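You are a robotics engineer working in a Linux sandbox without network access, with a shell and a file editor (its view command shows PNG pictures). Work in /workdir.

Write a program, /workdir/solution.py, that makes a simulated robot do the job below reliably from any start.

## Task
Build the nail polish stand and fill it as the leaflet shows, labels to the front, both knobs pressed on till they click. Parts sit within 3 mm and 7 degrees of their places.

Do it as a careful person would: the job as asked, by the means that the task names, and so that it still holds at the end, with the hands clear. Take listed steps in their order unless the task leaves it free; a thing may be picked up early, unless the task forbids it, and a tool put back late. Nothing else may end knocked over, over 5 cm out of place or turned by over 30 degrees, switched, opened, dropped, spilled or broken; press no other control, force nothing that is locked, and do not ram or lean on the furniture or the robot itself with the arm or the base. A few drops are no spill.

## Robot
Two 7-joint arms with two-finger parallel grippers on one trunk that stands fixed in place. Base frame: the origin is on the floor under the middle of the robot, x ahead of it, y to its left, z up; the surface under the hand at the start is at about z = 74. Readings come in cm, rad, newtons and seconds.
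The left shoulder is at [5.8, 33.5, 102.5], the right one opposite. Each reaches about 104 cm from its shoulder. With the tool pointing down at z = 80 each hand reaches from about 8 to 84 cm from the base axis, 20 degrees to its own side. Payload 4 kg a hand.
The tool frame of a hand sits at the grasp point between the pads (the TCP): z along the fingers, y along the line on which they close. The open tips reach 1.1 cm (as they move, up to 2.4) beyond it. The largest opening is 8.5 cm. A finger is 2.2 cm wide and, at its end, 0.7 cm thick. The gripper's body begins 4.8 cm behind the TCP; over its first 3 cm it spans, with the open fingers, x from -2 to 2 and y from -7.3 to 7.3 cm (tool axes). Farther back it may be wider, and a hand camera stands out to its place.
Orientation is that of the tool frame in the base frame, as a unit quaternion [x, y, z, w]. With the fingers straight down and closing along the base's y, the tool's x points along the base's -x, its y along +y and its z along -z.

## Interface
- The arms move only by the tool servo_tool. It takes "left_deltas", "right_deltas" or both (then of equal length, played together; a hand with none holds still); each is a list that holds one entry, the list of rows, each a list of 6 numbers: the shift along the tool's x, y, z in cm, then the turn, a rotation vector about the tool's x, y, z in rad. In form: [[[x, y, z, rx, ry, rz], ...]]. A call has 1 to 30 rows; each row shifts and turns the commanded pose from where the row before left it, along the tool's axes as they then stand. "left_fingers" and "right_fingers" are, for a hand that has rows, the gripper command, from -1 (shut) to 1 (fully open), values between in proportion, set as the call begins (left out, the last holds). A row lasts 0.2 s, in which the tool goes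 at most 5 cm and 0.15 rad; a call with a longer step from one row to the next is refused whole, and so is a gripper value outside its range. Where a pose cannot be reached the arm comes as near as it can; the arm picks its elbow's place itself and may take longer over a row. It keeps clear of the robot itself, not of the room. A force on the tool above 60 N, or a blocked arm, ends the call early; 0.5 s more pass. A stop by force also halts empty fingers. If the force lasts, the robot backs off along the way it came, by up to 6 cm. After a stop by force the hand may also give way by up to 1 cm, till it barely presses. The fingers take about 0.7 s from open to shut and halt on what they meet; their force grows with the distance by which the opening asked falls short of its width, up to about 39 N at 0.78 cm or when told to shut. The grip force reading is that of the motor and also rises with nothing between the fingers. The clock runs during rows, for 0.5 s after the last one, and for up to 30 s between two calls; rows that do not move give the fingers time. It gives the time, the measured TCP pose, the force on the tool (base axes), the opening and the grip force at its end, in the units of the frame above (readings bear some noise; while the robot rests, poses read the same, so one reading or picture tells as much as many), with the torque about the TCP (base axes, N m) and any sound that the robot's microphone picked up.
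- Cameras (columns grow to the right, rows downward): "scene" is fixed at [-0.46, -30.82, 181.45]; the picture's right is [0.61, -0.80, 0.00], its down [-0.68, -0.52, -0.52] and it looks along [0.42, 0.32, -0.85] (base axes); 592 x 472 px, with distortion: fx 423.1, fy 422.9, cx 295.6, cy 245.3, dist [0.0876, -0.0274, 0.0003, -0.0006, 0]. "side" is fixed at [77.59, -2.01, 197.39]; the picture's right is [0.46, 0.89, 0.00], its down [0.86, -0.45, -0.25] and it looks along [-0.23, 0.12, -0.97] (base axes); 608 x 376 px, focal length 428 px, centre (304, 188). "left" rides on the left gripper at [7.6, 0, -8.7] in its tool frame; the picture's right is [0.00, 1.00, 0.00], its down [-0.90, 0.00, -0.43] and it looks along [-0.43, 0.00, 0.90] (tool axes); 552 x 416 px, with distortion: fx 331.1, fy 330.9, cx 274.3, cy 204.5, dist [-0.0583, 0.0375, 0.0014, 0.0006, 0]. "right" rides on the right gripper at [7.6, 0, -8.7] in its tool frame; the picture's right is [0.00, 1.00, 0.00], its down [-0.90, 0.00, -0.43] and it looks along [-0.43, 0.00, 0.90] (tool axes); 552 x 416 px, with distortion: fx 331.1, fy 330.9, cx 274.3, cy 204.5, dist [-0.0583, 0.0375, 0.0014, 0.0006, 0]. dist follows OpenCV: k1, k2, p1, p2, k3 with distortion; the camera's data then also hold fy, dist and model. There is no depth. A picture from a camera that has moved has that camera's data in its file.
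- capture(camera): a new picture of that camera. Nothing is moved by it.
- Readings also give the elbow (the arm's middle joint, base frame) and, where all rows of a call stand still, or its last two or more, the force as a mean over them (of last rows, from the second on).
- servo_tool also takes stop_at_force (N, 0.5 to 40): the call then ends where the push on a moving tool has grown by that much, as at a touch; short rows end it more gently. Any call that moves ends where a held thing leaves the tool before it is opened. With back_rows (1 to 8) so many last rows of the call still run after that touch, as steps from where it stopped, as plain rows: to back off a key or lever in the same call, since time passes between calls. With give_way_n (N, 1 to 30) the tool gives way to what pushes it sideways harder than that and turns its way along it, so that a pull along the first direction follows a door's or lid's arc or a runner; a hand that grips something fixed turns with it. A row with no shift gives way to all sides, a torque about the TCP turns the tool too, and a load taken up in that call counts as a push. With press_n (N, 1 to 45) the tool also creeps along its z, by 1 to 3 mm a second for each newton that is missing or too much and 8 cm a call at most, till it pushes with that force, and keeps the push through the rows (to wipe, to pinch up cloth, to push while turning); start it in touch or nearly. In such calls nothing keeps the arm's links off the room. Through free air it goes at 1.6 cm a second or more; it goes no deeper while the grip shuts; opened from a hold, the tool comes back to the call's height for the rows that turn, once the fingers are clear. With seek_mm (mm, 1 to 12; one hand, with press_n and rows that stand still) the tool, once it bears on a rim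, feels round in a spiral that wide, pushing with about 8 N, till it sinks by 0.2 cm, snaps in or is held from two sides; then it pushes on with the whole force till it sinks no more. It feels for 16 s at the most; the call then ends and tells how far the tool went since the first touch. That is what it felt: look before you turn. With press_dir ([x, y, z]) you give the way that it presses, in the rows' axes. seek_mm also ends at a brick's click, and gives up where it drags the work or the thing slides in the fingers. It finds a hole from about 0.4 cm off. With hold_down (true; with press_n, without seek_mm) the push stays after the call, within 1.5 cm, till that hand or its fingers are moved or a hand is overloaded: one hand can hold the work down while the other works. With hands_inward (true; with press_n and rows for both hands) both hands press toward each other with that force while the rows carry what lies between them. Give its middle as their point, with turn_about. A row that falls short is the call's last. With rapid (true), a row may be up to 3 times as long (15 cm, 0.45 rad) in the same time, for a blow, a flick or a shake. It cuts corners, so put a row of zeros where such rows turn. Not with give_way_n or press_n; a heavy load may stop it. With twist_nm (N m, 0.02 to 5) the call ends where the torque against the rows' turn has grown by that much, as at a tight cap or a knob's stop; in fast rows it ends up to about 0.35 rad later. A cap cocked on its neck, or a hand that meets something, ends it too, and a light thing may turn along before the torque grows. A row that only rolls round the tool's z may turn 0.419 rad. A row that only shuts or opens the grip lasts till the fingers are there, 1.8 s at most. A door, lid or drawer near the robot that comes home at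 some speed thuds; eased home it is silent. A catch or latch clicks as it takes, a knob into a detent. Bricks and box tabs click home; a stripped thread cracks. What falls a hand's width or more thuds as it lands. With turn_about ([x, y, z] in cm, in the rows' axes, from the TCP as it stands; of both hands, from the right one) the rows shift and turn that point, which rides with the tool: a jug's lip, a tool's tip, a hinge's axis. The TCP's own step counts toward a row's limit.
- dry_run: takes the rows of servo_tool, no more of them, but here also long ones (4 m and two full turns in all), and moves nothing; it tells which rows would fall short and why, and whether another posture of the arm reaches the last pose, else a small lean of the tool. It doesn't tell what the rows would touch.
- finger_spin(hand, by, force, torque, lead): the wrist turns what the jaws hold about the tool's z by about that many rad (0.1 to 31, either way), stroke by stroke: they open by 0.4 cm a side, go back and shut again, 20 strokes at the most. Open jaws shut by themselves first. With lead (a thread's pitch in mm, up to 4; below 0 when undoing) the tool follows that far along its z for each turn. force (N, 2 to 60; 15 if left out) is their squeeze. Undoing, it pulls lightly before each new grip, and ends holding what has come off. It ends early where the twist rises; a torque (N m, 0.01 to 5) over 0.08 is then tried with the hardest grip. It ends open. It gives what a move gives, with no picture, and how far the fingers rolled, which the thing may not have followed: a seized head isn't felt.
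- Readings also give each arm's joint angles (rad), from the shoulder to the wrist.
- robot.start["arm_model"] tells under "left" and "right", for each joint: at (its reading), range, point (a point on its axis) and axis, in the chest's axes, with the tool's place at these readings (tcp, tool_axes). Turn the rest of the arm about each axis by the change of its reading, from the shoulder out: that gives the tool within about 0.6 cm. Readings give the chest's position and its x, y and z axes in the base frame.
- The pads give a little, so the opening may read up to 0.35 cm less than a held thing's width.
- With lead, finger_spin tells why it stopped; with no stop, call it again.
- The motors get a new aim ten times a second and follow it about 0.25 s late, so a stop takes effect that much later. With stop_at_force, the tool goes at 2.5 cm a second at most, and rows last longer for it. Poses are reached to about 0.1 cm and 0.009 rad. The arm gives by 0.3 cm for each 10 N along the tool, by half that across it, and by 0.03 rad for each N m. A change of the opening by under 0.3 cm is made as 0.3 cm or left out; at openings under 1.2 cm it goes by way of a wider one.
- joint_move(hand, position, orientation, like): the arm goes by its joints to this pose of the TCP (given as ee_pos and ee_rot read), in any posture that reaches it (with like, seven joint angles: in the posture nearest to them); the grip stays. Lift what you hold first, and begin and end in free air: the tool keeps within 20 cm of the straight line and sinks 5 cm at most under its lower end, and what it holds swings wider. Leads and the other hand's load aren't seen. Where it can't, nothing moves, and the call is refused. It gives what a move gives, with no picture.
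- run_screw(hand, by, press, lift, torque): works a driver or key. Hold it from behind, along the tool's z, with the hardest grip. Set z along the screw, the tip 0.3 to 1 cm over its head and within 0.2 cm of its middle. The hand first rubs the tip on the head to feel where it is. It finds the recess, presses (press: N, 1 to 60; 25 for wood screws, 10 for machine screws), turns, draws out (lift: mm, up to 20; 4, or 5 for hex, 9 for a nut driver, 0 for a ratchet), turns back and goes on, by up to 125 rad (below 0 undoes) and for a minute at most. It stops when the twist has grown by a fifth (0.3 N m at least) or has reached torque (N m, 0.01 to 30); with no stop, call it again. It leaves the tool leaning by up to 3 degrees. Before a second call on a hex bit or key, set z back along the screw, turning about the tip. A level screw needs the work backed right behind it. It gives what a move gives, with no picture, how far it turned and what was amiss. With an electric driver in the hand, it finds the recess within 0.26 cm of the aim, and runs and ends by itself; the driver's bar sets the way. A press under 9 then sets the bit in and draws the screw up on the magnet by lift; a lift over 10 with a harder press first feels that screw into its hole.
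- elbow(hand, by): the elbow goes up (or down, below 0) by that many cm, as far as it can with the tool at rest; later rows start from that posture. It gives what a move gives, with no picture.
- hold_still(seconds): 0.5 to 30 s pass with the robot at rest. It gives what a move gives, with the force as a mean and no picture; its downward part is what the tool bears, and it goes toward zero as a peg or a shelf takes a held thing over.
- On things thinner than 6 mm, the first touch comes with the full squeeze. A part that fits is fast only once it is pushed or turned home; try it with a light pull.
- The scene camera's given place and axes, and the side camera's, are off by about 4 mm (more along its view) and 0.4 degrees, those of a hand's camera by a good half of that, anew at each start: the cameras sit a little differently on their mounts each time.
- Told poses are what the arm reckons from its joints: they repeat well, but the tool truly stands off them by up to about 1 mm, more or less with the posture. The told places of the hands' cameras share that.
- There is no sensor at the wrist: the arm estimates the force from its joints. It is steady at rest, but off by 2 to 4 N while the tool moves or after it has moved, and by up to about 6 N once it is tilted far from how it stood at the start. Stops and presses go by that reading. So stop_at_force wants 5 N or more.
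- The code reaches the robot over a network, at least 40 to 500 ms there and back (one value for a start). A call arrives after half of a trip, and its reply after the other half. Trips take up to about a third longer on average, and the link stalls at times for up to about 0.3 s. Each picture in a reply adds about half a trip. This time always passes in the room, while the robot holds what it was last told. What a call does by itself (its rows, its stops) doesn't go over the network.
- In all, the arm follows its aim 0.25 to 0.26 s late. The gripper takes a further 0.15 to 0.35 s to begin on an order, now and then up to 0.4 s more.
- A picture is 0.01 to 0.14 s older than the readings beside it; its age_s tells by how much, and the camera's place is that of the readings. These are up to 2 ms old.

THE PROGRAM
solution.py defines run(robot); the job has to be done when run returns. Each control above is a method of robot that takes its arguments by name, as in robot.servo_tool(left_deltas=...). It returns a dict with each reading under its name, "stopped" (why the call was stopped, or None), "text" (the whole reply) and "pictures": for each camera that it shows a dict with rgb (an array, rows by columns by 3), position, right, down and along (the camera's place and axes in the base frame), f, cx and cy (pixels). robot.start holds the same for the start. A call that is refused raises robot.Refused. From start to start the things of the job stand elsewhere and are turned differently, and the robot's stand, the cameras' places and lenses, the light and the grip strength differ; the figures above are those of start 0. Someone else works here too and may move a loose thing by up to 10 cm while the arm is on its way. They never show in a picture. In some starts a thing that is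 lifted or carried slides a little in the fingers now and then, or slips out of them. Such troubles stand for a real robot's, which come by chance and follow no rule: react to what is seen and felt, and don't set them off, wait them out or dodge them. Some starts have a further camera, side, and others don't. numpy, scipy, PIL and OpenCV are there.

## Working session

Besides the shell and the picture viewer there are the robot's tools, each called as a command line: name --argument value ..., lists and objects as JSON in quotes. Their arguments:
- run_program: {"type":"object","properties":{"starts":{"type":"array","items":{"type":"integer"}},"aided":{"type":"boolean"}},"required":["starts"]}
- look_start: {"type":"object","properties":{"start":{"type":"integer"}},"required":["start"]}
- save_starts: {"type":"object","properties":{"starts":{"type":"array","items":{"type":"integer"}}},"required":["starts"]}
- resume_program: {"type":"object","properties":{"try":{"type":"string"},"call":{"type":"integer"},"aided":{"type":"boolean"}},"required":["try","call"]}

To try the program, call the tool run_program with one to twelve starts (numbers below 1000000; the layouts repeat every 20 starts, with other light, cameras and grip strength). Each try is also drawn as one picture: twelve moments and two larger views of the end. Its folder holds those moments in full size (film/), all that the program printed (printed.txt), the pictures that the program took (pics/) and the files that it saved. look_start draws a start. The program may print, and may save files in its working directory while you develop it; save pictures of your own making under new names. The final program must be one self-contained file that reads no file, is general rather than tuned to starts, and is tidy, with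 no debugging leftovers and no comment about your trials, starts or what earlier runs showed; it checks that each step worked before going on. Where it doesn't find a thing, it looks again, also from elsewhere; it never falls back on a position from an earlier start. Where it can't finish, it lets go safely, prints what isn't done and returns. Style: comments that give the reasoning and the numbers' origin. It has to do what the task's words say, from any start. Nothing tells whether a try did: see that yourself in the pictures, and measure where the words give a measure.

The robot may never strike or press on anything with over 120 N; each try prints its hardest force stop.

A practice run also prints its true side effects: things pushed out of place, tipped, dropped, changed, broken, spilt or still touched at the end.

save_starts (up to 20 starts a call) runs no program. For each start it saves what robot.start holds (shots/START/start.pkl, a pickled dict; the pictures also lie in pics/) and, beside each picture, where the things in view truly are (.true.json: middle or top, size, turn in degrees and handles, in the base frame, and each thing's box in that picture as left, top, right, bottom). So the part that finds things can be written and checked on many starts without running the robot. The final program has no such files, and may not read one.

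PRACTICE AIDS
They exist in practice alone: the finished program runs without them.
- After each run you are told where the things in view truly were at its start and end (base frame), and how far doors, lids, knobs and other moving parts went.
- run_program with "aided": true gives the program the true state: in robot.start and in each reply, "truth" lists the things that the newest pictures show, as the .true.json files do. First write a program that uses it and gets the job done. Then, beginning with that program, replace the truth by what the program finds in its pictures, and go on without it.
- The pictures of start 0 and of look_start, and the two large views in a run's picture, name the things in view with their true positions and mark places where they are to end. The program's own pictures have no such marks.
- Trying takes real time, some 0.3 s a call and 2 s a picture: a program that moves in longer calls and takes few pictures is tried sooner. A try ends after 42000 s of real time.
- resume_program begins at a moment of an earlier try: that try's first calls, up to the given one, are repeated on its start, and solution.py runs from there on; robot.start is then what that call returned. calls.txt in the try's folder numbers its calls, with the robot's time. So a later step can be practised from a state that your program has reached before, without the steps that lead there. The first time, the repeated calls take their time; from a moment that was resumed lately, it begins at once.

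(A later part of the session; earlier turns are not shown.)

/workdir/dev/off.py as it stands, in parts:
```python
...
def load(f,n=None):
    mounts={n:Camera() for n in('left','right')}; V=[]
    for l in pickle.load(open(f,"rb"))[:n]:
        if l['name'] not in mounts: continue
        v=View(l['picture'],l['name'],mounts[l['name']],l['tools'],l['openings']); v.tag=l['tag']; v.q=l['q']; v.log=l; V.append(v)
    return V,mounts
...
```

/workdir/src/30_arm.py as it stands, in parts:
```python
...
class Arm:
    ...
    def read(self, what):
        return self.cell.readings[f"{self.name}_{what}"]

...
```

```bash
cd /workdir && cat src/60_handle.py
```

```text
# ---------------------------------------------------------------- picking up and putting down

HOVER = 7.0         # above a grasp, the camera sees the whole part between the open fingers
SLIDE = 3.5         # how far a load may slide down and still be held: the pads are 3.7 long
TOUCH = 8.0         # N; the force reading wanders by up to 4 N in free air


def lookout(thing, grasp):
    """Where the hand looks at a thing before it takes it: at a bottle's label, at a long board's face and both ends."""
    aside, back = {BOTTLE: (-3, 0), RAIL: (-3, 2.5), HEADER: (-3, 2.5)}.get(thing.shape, (0, 0))
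    return shift(HOVER * Z) @ thing.world() @ shift(aside * Y) @ grasp.pose @ shift(back * X)


def way_out(tool):
    """The steepest way up on which a thing between the open fingers stays clear of both."""
    return unit(Z - tool[2, 1] * tool[:3, 1])


class Handler(Surveyor):
    def plan(self, things, seat, without=None):
        """The best arm, thing, grasp, opening and turn that suit both ends of the way, or None."""
        here, options = self.relief(0.2, without), []
        for arm, thing, grasp, spin in itertools.product(self.arms, things, grasps(seat.shape), same_looks(seat.shape)):
            start, end = thing.world() @ grasp.pose, self.base.world() @ seat.pose @ spin @ grasp.pose
            strain = max(map(arm.strain, (start, lookout(thing, grasp), end, shift((seat.depth + 4) * Z) @ end)))
            if strain < 1:
                turning = abs(arm.unwound(start)[3] - arm.unwound(end)[3])
                cost = grasp.cost + 10 * max(0, strain - 0.92) + turning / 10 + norm((start - end)[:3, 3]) / 100
                options.append((cost + norm((start - arm.aim)[:3, 3]) / 200, arm, thing, grasp, spin))
        for arm, thing, grasp, spin in self.ranked(options):
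            end = self.base.world() @ seat.pose @ spin @ grasp.pose
            if here.lack(apply(end, hand_points(grasp.width + 1.0))) < 0:
                for opening in grasp.width + np.array([1.8, 1.2, 0.7]):
                    if here.lack(apply(thing.world() @ grasp.pose, hand_points(opening))) < 0:
                        return arm, thing, grasp, opening, spin
        return None

    def seize(self, arm, thing, grasp, opening, share):
        """Closes in on a thing of whose outline the hand has just seen that share; returns whether it holds it."""
        pose = thing.world() @ grasp.pose
        arm.reckon()
        if arm.move(pose, stride=0.5, stop_at_force=TOUCH):
            if norm((arm.world() - pose)[:3, 3]) > 0.3:
                return False
            arm.rise(0.2)
        arm.grip(0)
        note('grip', arm.read('grip_width'), arm.read('grasp_force'), sv(pose, arm.world()))
        before, arm.sight = thing.pose, self.look(arm)
        now = noted('closed', fit([arm.sight], [thing], {thing: [0.15, 0.15, 0.05, 0.02, 0.02, 0.1]}, self.things))
        thing.pose = before
        if abs(arm.read("grip_width") - grasp.width) > 0.4 or now < share - 0.25:
            arm.grip(opening)
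            return False
        thing.pose = arm.hold = inv(arm.world()) @ thing.world()
        thing.parent, arm.load, arm.slack, arm.source = arm, thing, SLIDE, pose
        return True

    def pick(self, arm, thing, grasp, opening, share):
        pose = thing.world() @ grasp.pose
        above = shift(HOVER * way_out(pose)) @ pose
        arm.grip(opening)
        arm.move(above)
        if not self.seize(arm, thing, grasp, opening, share):
            arm.move(above)
            raise self.lose(thing, "was not between the fingers")
        if arm.rise(2.0, stride=0.5):
            raise Trouble(f"the {thing} did not come up")

    def fit_load(self, view, arm):
        """Finds how the load lies in the fingers; returns how sure that is, from 0 to 1."""
        load, pivot = arm.load, pads(arm.read("grip_width"))
        at_pads, load.pose = inv(arm.hold) @ pivot, arm.hold
        if load.shape is BOTTLE:
            # Nearly end-on and glossy, a bottle's outline can't tell a long slide from a swing. Its round cap may turn.
            alike, drift = likeness(arm.sight, view, load)
            spread = spread_about(at_pads, [0.1, 0.1, 0.03, 0.01, 0.005 + 0.015 * drift, 0.15])
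            best_fit([view], load, [arm.hold], spread, self.things)
            note('  load', round(alike, 2), sv(inv(pivot) @ load.pose @ inv(arm.hold) @ pivot), drift)
            return alike
        # The pads leave a load free to slide between them and to swing. Rail and header show
        # little but their long edges, which say next to nothing about a swing.
        spread = [0.1, 0.1, 0.05, 0.01, 0.002 if load.shape in (RAIL, HEADER) else 0.02, 0.02]
        spread = spread_about(at_pads, [0.2, 0.1, 0.03, 0.003, 0.03, 0.003] if load.shape is KNOB else spread)
        firm = best_fit([view], load, [arm.hold], spread, self.things)
        note('  load', round(firm, 2), sv(inv(pivot) @ load.pose @ inv(arm.hold) @ pivot))
        if firm < 0.85 or norm(apply(load.pose - arm.hold, load.shape.middle)) > 0.2:
            guesses = [shift(-slide * arm.world()[2, :3]) @ pivot @ turn(swing * Y) @ inv(pivot) @ arm.hold
                       for slide, swing in grid(np.arange(-0.9, 3.4, 0.3), [0] if load.shape is KNOB else span(0.24, 0.12))]
            slid = best_fit([view], load, guesses, spread * (1, 1, 6, 1, 1, 1), self.things)
            note('  loose', round(firm, 2), round(slid, 2), sv(inv(pivot) @ load.pose @ inv(arm.hold) @ pivot))
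            if slid > (1.05 if load.shape is SIDE else 1.12) * firm:    # a side shows only its edge
                note('SLID')
                arm.hold = load.pose
        return best_fit([view], load, [arm.hold], spread, self.things)

    def let_go(self, arm):
        arm.load = None
        arm.grip(arm.read("grip_width") + 1.0)
        arm.rise(HOVER, stride=1.5)
        arm.grip(WIDE)

    def open_spots(self, arm, thing, grasp, lying):
        """Poses on the bare table for a thing that lies and is held as given; those with most room first."""
        relief, options = self.relief(0.8, without=thing), []
        room = ndimage.distance_transform_edt(relief.heights <= TABLE, MAP_CELL / 3)
        places = grid(np.arange(26, 66, 2), span(56, 2), [0])
        for yaw in np.arange(0, 360, 15) * DEG:
            points = (apply(turn(yaw * Z) @ lying, thing.shape.skin[::5]) + places[:, None]).reshape(-1, 3)
            clear = room[tuple(relief.cells(points).T)] * (self.laid_out.find_simplex(points[:, :2]) >= 0)
            to_edge = np.clip(points[:, 0] - self.laid_out.min_bound[0] + 2, 0, 8)
            clear = np.minimum(clear, to_edge).reshape(len(places), -1).min(1)
            for place, free in zip(places, clear):
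                if free > clear.max() / 3:
                    pose = shift(place) @ turn(yaw * Z) @ lying
                    tool = pose @ grasp.pose
                    strain = max(arm.strain(tool), arm.strain(shift(HOVER * Z) @ tool))
                    if strain < 1:
                        cost = 20 * max(0, strain - 0.9) - free / 2 + norm(tool[:3, 3] - thing.middle()) / 20
                        options.append((cost + abs(arm.winding(arm.unwound(tool)) - 2) / 4, pose, tool))
        hand = hand_points(grasp.width + 1.0)
        return (pose for pose, tool in self.ranked(options) if relief.lack(apply(tool, hand)) < 0.3)

    def resting_place(self, arm, thing, grasp):
        """Where to put a thing, or None: as near upright as the grasp allows, and best where it can be fetched from."""
        up = max((Z, X, -X, Y, -Y, -Z),
                 key=lambda u: rests_on(thing.shape, grasp, u) * (3 + 2 * u[2]) - grasp.pose[:3, 2] @ u)
        lying = resting(thing.shape, TABLE, np.pi * X if up[2] < 0 else np.cross(up, Z) * np.pi / 2)
        spots = list(itertools.islice(self.open_spots(arm, thing, grasp, lying), 150))
        seat = next(s for s in self.seats if (s.thing, s.shape, s.colour) == (None, thing.shape, thing.colour))
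        handy = (pose for pose in spots if up[2] > 0 and self.plan([Thing(thing.shape, pose)], seat, without=thing))
        return next(itertools.chain(handy, spots), None)

    def put_down(self, arm, pose):
        note('DOWN', arm.load, apply(pose, arm.load.shape.middle), pose[2, :3])
        arm.travel(shift(arm.slack * Z) @ pose @ inv(arm.load.pose))
        arm.rise(-arm.slack - 0.2, stride=0.2, stop_at_force=TOUCH)
        arm.load.pose, arm.load.parent = pose, None
        self.let_go(arm)

    def unload(self, arm):
        """Puts down whatever the hand still holds after trouble, or else back where it came from."""
        if self.fit_load(self.look(arm), arm) < FOUND:
            arm.load.pose, arm.slack = arm.hold, SLIDE + arm.load.shape.radius / 2
        self.make_way(arm)
        pose = self.resting_place(arm, arm.load, Grasp(arm.read("grip_width"), inv(arm.load.pose), 0))
        self.put_down(arm, arm.source @ arm.load.pose if pose is None else pose)


# ---------------------------------------------------------------- setting fallen parts right

MEETING = (45, 0, 107)      # where the hands pass a part between them, well above the stand


class Tidier(Handler):
    def holds(self, thing):
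        """The ways to pick a thing up as it lies: (arm, grasp, opening); the best for standing it up first."""
        relief, pose, options = self.relief(0.2, without=thing), thing.world(), []
        for (point, line, width, cost), way, lean in itertools.product(pinches(thing.shape), (1, -1), span(50, 10)):
            across = way * pose[:3, :3] @ line
            down = unit(across[2] * across - Z)
            tool = pose_of(apply(pose, point), np.c_[np.cross(across, down), across, down]) @ turn(lean * DEG * Y)
            if abs(across[2]) > 0.7 or tool[2, 2] > -0.55:
                continue
            for opening in np.minimum(width + np.array([1.8, 1.0]), WIDE):
                hand = apply(tool @ inv(pads(width)), np.vstack([hand_points(width), hand_points(opening)]))
                lift = max(0, relief.lack(hand) + 0.15)
                raised = shift(lift * way_out(tool)) @ tool @ inv(pads(width))
                grasp = Grasp(width, inv(pose) @ raised, cost + 2 * lift + (lean / 45) ** 2 + (width + 1.8 - opening))
                # The tips have to get past the middle of a round body; a bottle's flat faces are higher.
                if lift < (1.1 if width == 2.6 else 0.45) and not hand_meets(thing.shape.boxes, grasp.pose, width + 0.9, 0.1):
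                    slant = (np.arccos(-0.999 * grasp.pose[2, 2]) / (45 * DEG)) ** 2
                    slant += 6 * (not rests_on(thing.shape, grasp, Z))
                    for arm in self.arms:
                        strain = max(arm.strain(raised), arm.strain(shift(HOVER * Z) @ raised))
                        if strain < 1:
                            options.append((grasp.cost + slant + 20 * max(0, strain - 0.9), arm, grasp, opening))
        return self.ranked(options)

    def meeting(self, giver, shape, held):
        """How a board in the giver's grasp can be offered for a grasp from above: (its pose, that grasp) or None."""
        taker, options = self.other(giver), []
        hand = np.concatenate([PALM, finger_boxes(held.width), finger_boxes(min(held.width + 1.5, WIDE))])
        for grasp in grasps(shape):
            apart = held.pose[:3, 2] - grasp.pose[:3, 2]
            if norm(apart) < 1.2 or any(hand_meets(hand, inv(held.pose) @ grasp.pose @ shift(-back * Z), grasp.width + 2.5, 0.4)
                                        for back in (0, 3, 6)):
                continue
            facing = pose_of((0, 0, 0), Rotation.align_vectors([-giver.sign * Y], [unit(apart)])[0].as_matrix())
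            for angle in np.arange(0, 360, 15) * DEG:
                pose = shift(MEETING) @ turn(angle * Y) @ facing @ shift(-(held.pose + grasp.pose)[:3, 3] / 2)
                tools = (giver, pose @ held.pose), (taker, pose @ grasp.pose)
                if all(a.strain(t) < 0.97 and t[2, 2] < 0.2 and 0 < a.winding(a.unwound(t)) < 320 * DEG for a, t in tools):
                    options.append((grasp.cost + sum(t[2, 2] + abs(t[0, 2]) for _, t in tools), pose, grasp))
        return next(iter(self.ranked(options)), None)

    def hand_over(self, giver, pose, grasp, place):
        """Passes the load, offered in that pose, into that grasp of the other hand, which is to put it in place."""
        taker, thing, opening = self.other(giver), giver.load, grasp.width + 2.5
        note('HAND', thing, giver.name, (pose @ inv(thing.pose))[:3, 2], (pose @ grasp.pose)[:3, 2])
        giver.travel(pose @ inv(thing.pose))
        ready = pose @ grasp.pose @ shift(-10 * Z)
        taker.travel(shift(15 * taker.sign * Y) @ ready)
        taker.travel(ready)
        view, pivot = self.look(taker), pads(giver.read("grip_width"))
        guesses = [pivot @ turn(sag * Y) @ inv(pivot) @ giver.hold for sag in span(0.6, 0.05)]
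        share = best_fit([view, self.look(giver)], thing, guesses, anyhow(thing.shape, 0.3), [])
        note('  offered', round(share, 2), sv(inv(pivot) @ thing.pose @ inv(giver.hold) @ pivot))
        held = Grasp(giver.read("grip_width"), inv(thing.pose), 0)
        taker.grip(opening)
        if (share < FOUND or taker.move(thing.world() @ grasp.pose @ shift(-HOVER * Z))
                or not self.seize(taker, thing, grasp, opening, fit([view], [thing], {}, [], (2,)))):
            self.withdraw(taker)
            raise Trouble(f"the {thing} could not be handed over")
        giver.load, taker.source = None, place @ grasp.pose
        giver.grip(held.width + 1.5)
        self.withdraw(giver)

    def withdraw(self, arm):
        back = arm.aim @ shift(-10 * Z)
        arm.move(back, shift(15 * arm.sign * Y) @ back, stride=2.0)
        arm.grip(WIDE)
        arm.travel(arm.rest)

    def relay(self, thing):
        """Brings a thing to an open spot and as near upright as one go can; returns False if no hold suits."""
        if thing.shape is KNOB:     # it is round, so its x axis may be taken to be the level one
            thing.pose = thing.pose @ turn(np.arctan2(-thing.pose[2, 0], thing.pose[2, 1]) * Z)
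        holds = self.holds(thing)
        if not holds:
            return False
        (arm, grasp, opening), meeting = holds[0], None
        if thing.shape not in (BOTTLE, KNOB) and not rests_on(thing.shape, grasp, Z):
            passes = ((hold, self.meeting(hold[0], thing.shape, hold[1])) for hold in holds[:80])
            (arm, grasp, opening), meeting = next((p for p in passes if p[1]), (holds[0], None))
        bearer, last_grasp = (self.other(arm), meeting[1]) if meeting else (arm, grasp)
        place = self.resting_place(bearer, thing, last_grasp)
        if place is None:
            return False
        pose = thing.world() @ grasp.pose
        note('RELAY', thing, arm.name, grasp.width, opening, grasp.pose[:3, 3], pose[:3, 2])
        self.make_way(arm)
        arm.travel(shift(HOVER * way_out(pose)) @ pose)
        share = noted('  there', fit([self.look(arm)], [thing], {thing: on_a_level(thing, 0.2, 0.03)}, self.things))
        if share < 0.5:
            raise self.lose(thing, "is not where it was")
        self.pick(arm, thing, grasp, opening, share)
        if meeting:
            self.hand_over(arm, *meeting, place)
        self.put_down(bearer, place)
        self.examine(thing)
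        return True

    def free(self, thing):
        """Relays the thing, or if it is hemmed in, the nearest neighbour that can be moved."""
        gaps = {t: norm(t.points()[::5, None] - thing.points()[::5]).min() for t in self.loose()}
        if not any(gaps[t] < 12 and self.relay(t) for t in sorted(gaps, key=gaps.get)):
            raise Trouble(f"the hands find no hold on the {thing}")

    def tidy(self):
        for _ in range(3 * len(self.untidy()) + 3):
            if not self.untidy():
                return
            self.free(max(self.untidy(), key=lambda t: t.middle()[2]))
        raise Trouble("a part does not stay upright")
```

```bash
cd /workdir; ls shots | tr '\n' ' '; python3 - <<'E'
import json,glob
for s in range(20):
    f=glob.glob(f'/workdir/shots/{s}/pics/*scene.true.json') or glob.glob(f'/workdir/shots/*{s}/pics/*scene.true.json')
    if not f: print(s,'none'); continue
    T=json.load(open(f[0]))
    T=T['things'] if isinstance(T,dict) else T
    print(s,[(t['name'],t.get('centre'),t.get('yaw')) for t in T if t['name'] in('stand base',) or 'leaflet' in t['name'] or 'card' in t['name']])
E
```

```text
0 1 10 11 12 13 14 15 16 17 18 19 2 3 4 5 6 7 8 9 0 [('stand base', [53.7, 6.0, 74.6], -87.0)]
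1 [('stand base', [51.1, -6.2, 74.6], -99.0)]
2 [('stand base', [54.2, 5.1, 74.6], -102.0)]
3 [('stand base', [38.4, -8.0, 74.6], 180.0)]
4 [('stand base', [47.9, -1.9, 74.6], -93.0)]
5 [('stand base', [51.3, 10.9, 74.6], -95.0)]
6 [('stand base', [52.9, -7.7, 74.6], -96.0)]
7 [('stand base', [51.6, 8.7, 74.6], -92.0)]
8 [('stand base', [54.1, 5.9, 74.6], -91.0)]
9 [('stand base', [56.1, 10.0, 74.6], -96.0)]
10 [('stand base', [46.8, 7.2, 74.6], -179.0)]
11 [('stand base', [57.8, 4.8, 74.6], -92.0)]
12 [('stand base', [38.0, -6.5, 74.6], 178.0)]
13 [('stand base', [52.1, -4.8, 74.6], -102.0)]
14 [('stand base', [60.1, 6.8, 74.6], -92.0)]
15 [('stand base', [48.9, 2.4, 74.6], -97.0)]
16 [('stand base', [56.3, 5.8, 74.6], 174.0)]
17 [('stand base', [52.0, 5.7, 74.6], -4.0)]
18 [('stand base', [47.9, 5.7, 74.6], -90.0)]
19 [('stand base', [60.0, 2.5, 74.6], -178.0)]
```

```bash
cd /workdir && grep -n -B22 -A3 "TROUBLE the black" runs/033_start155/notes.txt | cut -c1-160; echo; grep -n -A60 "== brown" runs/033_start157/notes.txt | cut -c1-170 | head -90
```

```text
405-    align 0 0.023
406-lowered [0.015 0.068 0.101 0.027 0.056 0.098] [-0.600  1.800  2.300]
407-  pic 110 left measure
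408-  load 0.97 [ 0.041 -0.068 -0.033 -0.653  0.270 -0.220] 0.0
409-  stand 0.94 [ 0.005  0.011 -0.005  0.027] lean [ 0.214 -0.223]
410-SEEN 0 [0.003 0.018 0.114 0.010 0.012 0.126]
411-  pic 111 left insert
412-  stand 0.89 [-0.019 -0.045 -0.014 -0.012] lean [ 0.271 -0.105]
413-  in place yellow bottle 1.0 0.15
414-PLACED yellow bottle 834.0
415-== header
416-  pic 112 left inspect
417-  stand 0.93 [ 0.022  0.040  0.017 -0.106] lean [ 0.129 -0.044]
418-  in place side 0.94 0.11
419-  in place side 0.95 0.11
420-  in place three-well tier 0.96 0.13
421-  in place four-well tier 0.93 0.12
422-  in place three-well tier 0.98 0.14
423-  in place back rail 0.85 0.24
424-  in place brown bottle 0.97 0.15
425-  in place grey bottle 0.8 0.16
426-  in place black bottle 0.74 0.07
427:TROUBLE the black bottle is not in its place 837.7
428-  pic 113 left survey
429-  pic 114 left survey
430-  pic 115 left survey

171:== brown bottle
172-  pic 44 right fetch
173-pre right 0.93 [-0.008 -0.052 -0.024  0.092 -0.025 -0.743] grasp [-0.000  0.000 -1.000] 3.3
174-faces brown [ 4.539 -0.677 -3.958  0.000]
175-grip 1.44 31.0 [-0.001 -0.036  0.034  0.026 -0.245 -0.068]
176-  pic 45 right seize
177-closed 0.88
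178-  pic 46 right measure
179-  load 0.75 [ 0.163 -0.021  0.033  0.161 -0.888  0.027] 3.1622776601683795
180-  stand 0.99 [ 0.041 -0.040  0.052  0.002] lean [-0.050 -0.072]
181-    align 0 0.039
182-  ! 392.4 servo stopped in row 7 (right hand): the force on the tool changed by as much as was asked; the commanded pose now lies on the row's line, as far along as t
183-lowered [ 0.020 -0.053  0.503  0.014 -0.047  0.503] [0.200 0.500 2.200]
184-  pic 47 right measure
185-  load 0.77 [ 0.192 -0.017  0.027  0.526 -1.546  0.160] 3.1622776601683795
186-  stand 0.98 [-0.015  0.015  0.000 -0.155] lean [-0.055 -0.220]
187-SEEN 0 [ 0.073 -0.069  0.530  0.073 -0.068  0.498]
188-  pic 48 right measure
189-  load 0.74 [ 0.161 -0.029  0.046  0.038 -1.225  0.408] 3.0413812651491097
190-  stand 0.99 [0.001 0.033 0.002 0.002] lean [-0.013 -0.210]
191-    align 0 0.036
192-SHORT rise right [ 0.100  0.000 -0.600 -0.300  0.100 -0.100] [0.457, 0.85, -0.328, 1.028, 0.239, 1.281, 0.89]
193-lowered [-0.032 -0.181  0.483 -0.024 -0.189  0.502] [-3.200 -1.700  4.900]
194-  pic 49 right measure
195-  load 0.76 [ 0.165 -0.060  0.039  0.298 -2.230  0.463] 3.1622776601683795
196-  stand 0.98 [ 0.007 -0.007  0.007  0.006] lean [-0.094 -0.386]
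197-SEEN 1 [ 0.029 -0.081  0.505  0.035 -0.087  0.485]
198-SHORT rise right [-0.100 -0.100  0.500  0.300  0.000 -0.100] [0.457, 0.84, -0.332, 1.002, 0.236, 1.321, 0.895]
199-  pic 50 right measure
200-  load 0.77 [ 0.175 -0.039  0.035  0.160 -1.158  0.606] 3.0413812651491097
201-  stand 0.99 [ 0.028 -0.020  0.006 -0.015] lean [ 0.071 -0.245]
202-    align 1 0.027
203-  ! 408.1 servo stopped in row 7 (right hand): the force on the tool changed by as much as was asked; the commanded pose now lies on the row's line, as far along as t
204-lowered [ 0.064 -0.136  0.507  0.062 -0.134  0.496] [ 3.100  0.500 -1.500]
205-  pic 51 right measure
206-  load 0.76 [ 0.186 -0.036  0.034  0.427 -2.221  1.246] 3.0413812651491097
207-  stand 0.98 [-0.005  0.014 -0.021 -0.002] lean [ 0.066 -0.261]
208-SEEN 2 [ 0.089 -0.076  0.550  0.065 -0.051  0.497]
209-  pic 52 right measure
210-  load 0.77 [ 0.180 -0.019  0.048  0.301 -1.729  1.692] 3.0
211-  stand 0.99 [-0.003 -0.012 -0.014  0.025] lean [ 0.135 -0.301]
212-    align 2 0.017
213-SHORT rise right [ 0.100  0.100 -0.600 -0.100  0.000  0.100] [0.452, 0.843, -0.333, 1.042, 0.241, 1.269, 0.906]
214-lowered [-0.016 -0.060  0.531 -0.023 -0.053  0.535] [-0.700 -0.200  7.700]
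215-  pic 53 right measure
216-  load 0.77 [ 0.204 -0.056  0.023  0.381 -1.624  1.684] 3.0
217-  stand 0.99 [-0.037  0.007  0.004 -0.006] lean [ 0.113 -0.430]
218-SEEN 3 [ 0.079 -0.090  0.554  0.072 -0.083  0.559]
219-SHORT rise right [-0.100 -0.000  0.600  0.100 -0.100  0.000] [0.452, 0.834, -0.335, 1.021, 0.237, 1.302, 0.909]
220-  pic 54 right measure
221-  load 0.73 [ 0.172 -0.037  0.031  0.104 -0.514  2.012] 3.0413812651491097
222-  stand 0.99 [ 0.032  0.022  0.001 -0.025] lean [ 0.143 -0.350]
223-    align 0 0.029
224-  ! 425.3 servo stopped in row 7 (right hand): the force on the tool changed by as much as was asked; the commanded pose now lies on the row's line, as far along as t
225-lowered [-0.038 -0.119  0.533 -0.026 -0.130  0.534] [ 0.600  3.200 -0.400]
226-  pic 55 right measure
227-  load 0.75 [ 0.181 -0.032  0.039  0.179 -1.131  2.129] 3.0413812651491097
228-  stand 0.98 [ 0.006 -0.028  0.016 -0.022] lean [ 0.251 -0.252]
229-SEEN 4 [-0.031 -0.051  0.519 -0.024 -0.058  0.500]
230-  pic 56 right measure
231-  load 0.73 [ 0.214 -0.022  0.030  0.186 -0.944  2.517] 3.0413812651491097
--
319:== brown bottle
320-  pic 81 right fetch
321-pre right 0.95 [ 0.014 -0.046 -0.019  0.075 -0.043  0.324] grasp [-0.000  0.000 -1.000] 3.3
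322-faces brown [ 9.197 -0.677 -3.958  0.000]
323-grip 1.44 30.5 [-0.005 -0.030 -0.019 -0.103 -0.074 -0.050]
324-  pic 82 right seize
325-closed 0.92
326-  pic 83 right measure
327-  load 0.99 [-0.066 -0.055  0.036 -0.228  0.168  0.045] 0.0
328-  stand 0.98 [ 0.043 -0.063 -0.069 -0.023] lean [ 0.190 -0.316]
329-    align 0 0.02
330-lowered [-0.003  0.048  0.125 -0.002  0.046  0.125] [-4.500 -1.400  2.500]
331-  pic 84 right measure
332-  load 0.98 [-0.061 -0.048 -0.012 -0.248  0.070  0.018] 0.0
333-  stand 0.97 [ 0.021  0.033  0.043 -0.031] lean [ 0.177 -0.365]
334-SEEN 0 [-0.019  0.020  0.135 -0.015  0.016  0.134]
335-  pic 85 right insert
336-  stand 0.99 [-0.044 -0.045 -0.029  0.051] lean [ 0.225 -0.122]
337-  in place brown bottle 0.91 0.12
338-PLACED brown bottle 591.6
339-== grey bottle
340-  pic 86 right fetch
341-pre right 0.94 [ 0.009 -0.026  0.008  0.099 -0.007  0.253] grasp [ 0.023 -0.172 -0.985] 3.3
342-faces grey [ 3.263 -1.301 -4.046  0.000]
343-grip 1.44 30.5 [ 0.060 -0.044 -0.041 -0.055 -0.043 -0.165]
344-  pic 87 right seize
345-closed 0.91
346-  pic 88 right measure
```

```bash
cd /workdir && ls runs/033_start157 runs/033_start157/film pics; cat shots/17/pics/*scene.true.json | head -c 1500
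```

```text
pics:

runs/033_start157:
calls.txt
film
film.png
first.pkl
log.pkl
notes.txt
pics
printed.txt
solution.py

runs/033_start157/film:
00_0s.png
01_38s.png
02_102s.png
03_129s.png
04_185s.png
05_261s.png
06_362s.png
07_499s.png
08_689s.png
09_808s.png
10_944s.png
11_1093s.png
{"time_s": 0.0, "things": [{"name": "stand base", "centre": [52.0, 5.7, 74.6], "size": [23.6, 19.0, 1.2], "yaw": -4.0, "tilt": 0, "foot_top_z": [74.0, 75.2], "box": [285, 250, 372, 302]}, {"name": "stepped side", "centre": [51.5, 25.9, 85.4], "size": [0.9, 17.4, 21.4], "yaw": -96.0, "tilt": 0, "foot_top_z": [74.7, 96.1], "box": [293, 254, 353, 323]}, {"name": "stepped side", "centre": [51.9, 29.9, 85.4], "size": [0.9, 17.4, 21.4], "yaw": -96.0, "tilt": 0, "foot_top_z": [74.7, 96.1], "box": [287, 263, 350, 333]}, {"name": "back rail", "centre": [52.2, 34.4, 77.0], "size": [22.6, 0.9, 5.0], "yaw": -6.0, "tilt": 0, "foot_top_z": [74.5, 79.5], "box": [275, 318, 357, 350]}, {"name": "header sign", "centre": [48.3, 40.4, 75.7], "size": [22.6, 1.6, 3.4], "yaw": -2.0, "tilt": 0, "foot_top_z": [74.0, 77.4], "box": [284, 342, 370, 368]}, {"name": "three-well tier", "centre": [42.3, -28.0, 74.7], "size": [22.6, 4.4, 1.4], "yaw": -84.0, "tilt": 0, "foot_top_z": [74.0, 75.4], "box": [362, 198, 378, 238]}, {"name": "sealed polish", "centre": [27.1, -35.1, 77.8], "size": [2.6, 2.6, 7.6], "yaw": -79.0, "tilt": 0, "foot_top_z": [74.0, 81.6], "box": [410, 193, 419, 214]}, {"name": "sealed polish", "centre": [34.2, -23.8, 77.8], "size": [2.6, 2.6, 7.6], "yaw": -76.0, "tilt": 0, "foot_top_z": [74.0, 81.6], "box": [388, 209, 398, 230]}, {"name": "sealed polish", "centre": [28.0, -2.3, 77.8], "size": [2.6, 2.6, 7.6], "yaw": -155.0, "tilt": 0, "foot_top_z": [74.0, 81.6], "box": [403, 249, 415, 272]
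```

look_start --start 17

```text
clock: 0.0
left_ee_pos: [49.0, 23.41, 107.07]
left_ee_rot: [0.0, 1.0, 0.0, -0.001]
left_force: [0.0, 0.0, 0.0]
left_moment: [0.0, 0.0, 0.0]
left_grip_width: 8.53
left_grasp_force: 0.1
left_joint angles: [-0.037, 0.34, -0.37, 1.391, 0.122, 1.435, 2.812]
left_elbow: [19.8, 34.1, 142.19]
right_ee_pos: [49.86, -21.5, 105.31]
right_ee_rot: [0.0, 1.0, 0.001, 0.0]
right_force: [0.0, 0.0, 0.0]
right_moment: [0.0, 0.0, 0.0]
right_grip_width: 8.53
right_grasp_force: 0.1
right_joint angles: [-0.297, 0.487, -0.895, 1.384, 0.377, 1.447, 2.555]
right_elbow: [24.2, -39.39, 139.9]
chest position: [0.01, -0.01, 102.47]
chest axes: [[1.0, 0.0004, 0.0], [-0.0004, 1.0, 0.0], [0.0, 0.0, 1.0]]
pictures: runs/034_start17/pics/000_scene.png, runs/034_start17/pics/000_right.png, runs/034_start17/pics/000_left.png, runs/034_start17/pics/000_side.png
```

```bash
cd /workdir && python3 - <<'E'
import cv2,numpy as np
a=[cv2.imread(f'runs/034_start17/pics/000_{n}.png') for n in ('side','left')]
a=[cv2.resize(i,None,fx=1.6,fy=1.6) for i in a]
H=max(i.shape[0] for i in a)
cv2.imwrite('tmp/a.png',np.hstack([np.pad(i,((0,H-i.shape[0]),(0,0),(0,0))) for i in a]))
E
```

```text
(no output)
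```

View /workdir/tmp/a.png

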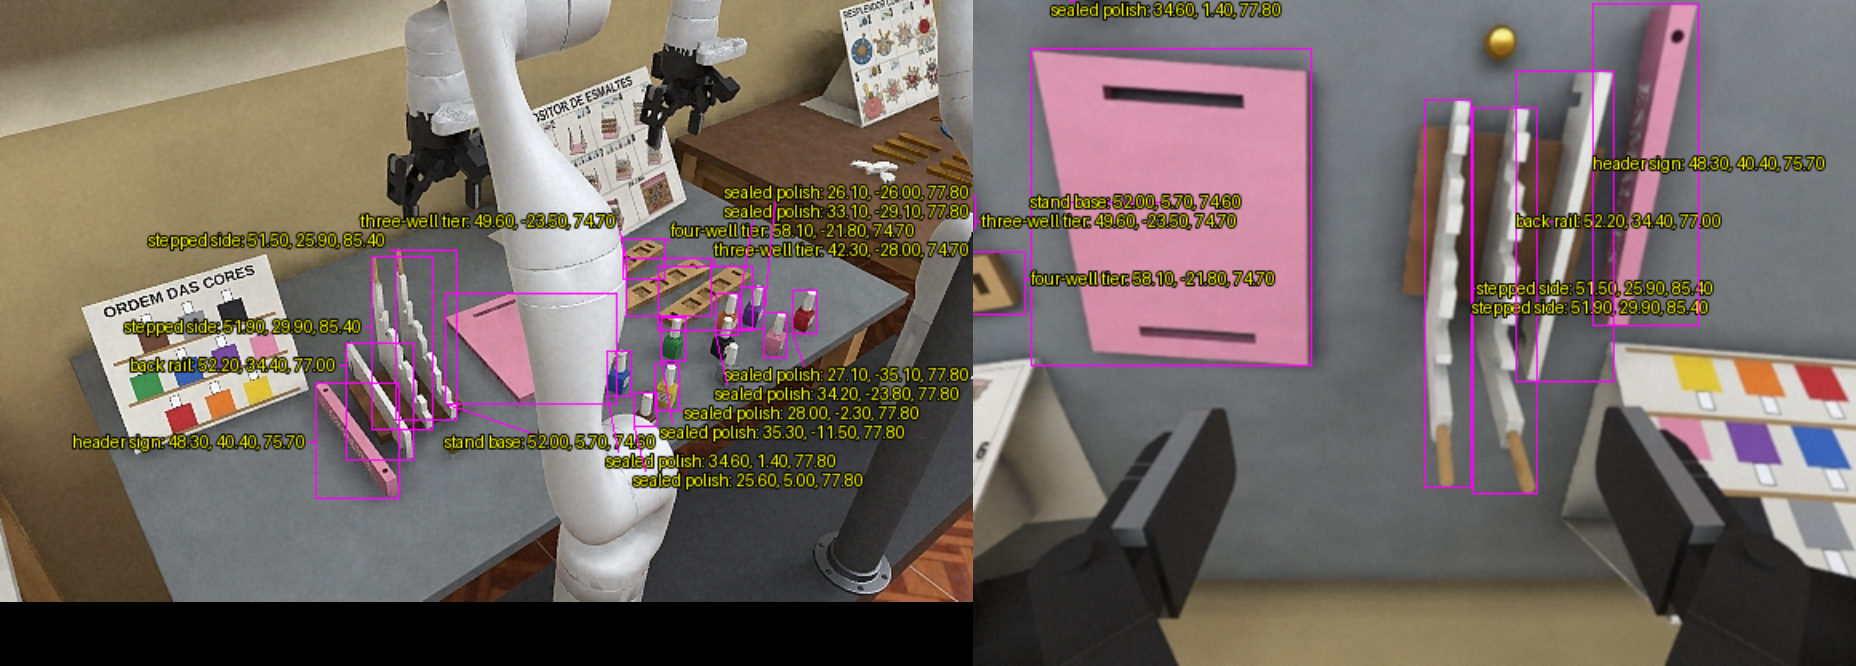

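```bash
cd /workdir && cp -r src src_033 && grep -l Traceback runs/0{28,29,30,31,32,33}*/notes.txt; awk 'length>120 && !/note\(/ {print FILENAME":"FNR": "length}' src/*.py; python3 -c "import pyflakes" ; python3 -c "import pycodestyle"; python3 - <<'E'
import ast,glob
src=''.join(open(f).read() for f in sorted(glob.glob('/workdir/src/*.py')))
t=ast.parse(src)
print([ (n.name,n.end_lineno-n.lineno+1) for n in ast.walk(t) if isinstance(n,(ast.FunctionDef,ast.ClassDef)) and not ast.get_docstring(n) and n.name not in('__init__','__str__')])
E
```

```text
src/30_arm.py:281: 123
src/35_fallen.py:57: 127
src/35_fallen.py:91: 121
src/40_kit.py:60: 123
src/40_kit.py:67: 128
src/50_stock.py:164: 132
src/60_handle.py:90: 124
src/60_handle.py:172: 126
src/60_handle.py:187: 128
src/60_handle.py:194: 123
src/70_job.py:105: 122
src/70_job.py:127: 128
[('shift', 4), ('turn', 4), ('inv', 5), ('apply', 2), ('pose_of', 2), ('wrap', 2), ('yaw_of', 2), ('norm', 2), ('unit', 2), ('grid', 2), ('around', 2), ('well_places', 2), ('tier_shape', 4), ('side_shape', 9), ('bottle_shape', 7), ('has_colour', 9), ('nearest_views', 3), ('hand_points', 2), ('Handler', 128), ('Tidier', 111), ('Job', 181), ('run', 2), ('turned', 2), ('points', 2), ('middle', 2), ('camera', 2), ('project', 9), ('inside', 2), ('cells', 3), ('at', 2), ('read', 2), ('world', 4), ('course', 5), ('pose', 2), ('winding', 3), ('rows', 2), ('servo', 2), ('check_load', 6), ('move', 2), ('grip', 2), ('in_reach', 4), ('rise', 2), ('travel', 18), ('other', 2), ('call', 4), ('clicked', 2), ('relief', 2), ('look', 4), ('done', 2), ('fitted', 2), ('loose', 2), ('make_way', 4), ('survey', 8), ('calibrate', 7), ('find_stand', 18), ('find_lacking', 5), ('plausible', 8), ('count_in', 2), ('pick', 10), ('let_go', 5), ('put_down', 6), ('withdraw',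 5), ('tidy', 6), ('insert', 12), ('build', 10), ('empty_hands', 6), ('find', 6)]Traceback (most recent call last):
  File "<string>", line 1, in <module>
    import pyflakes
ModuleNotFoundError: No module named 'pyflakes'
Traceback (most recent call last):
  File "<string>", line 1, in <module>
    import pycodestyle
ModuleNotFoundError: No module named 'pycodestyle'
```

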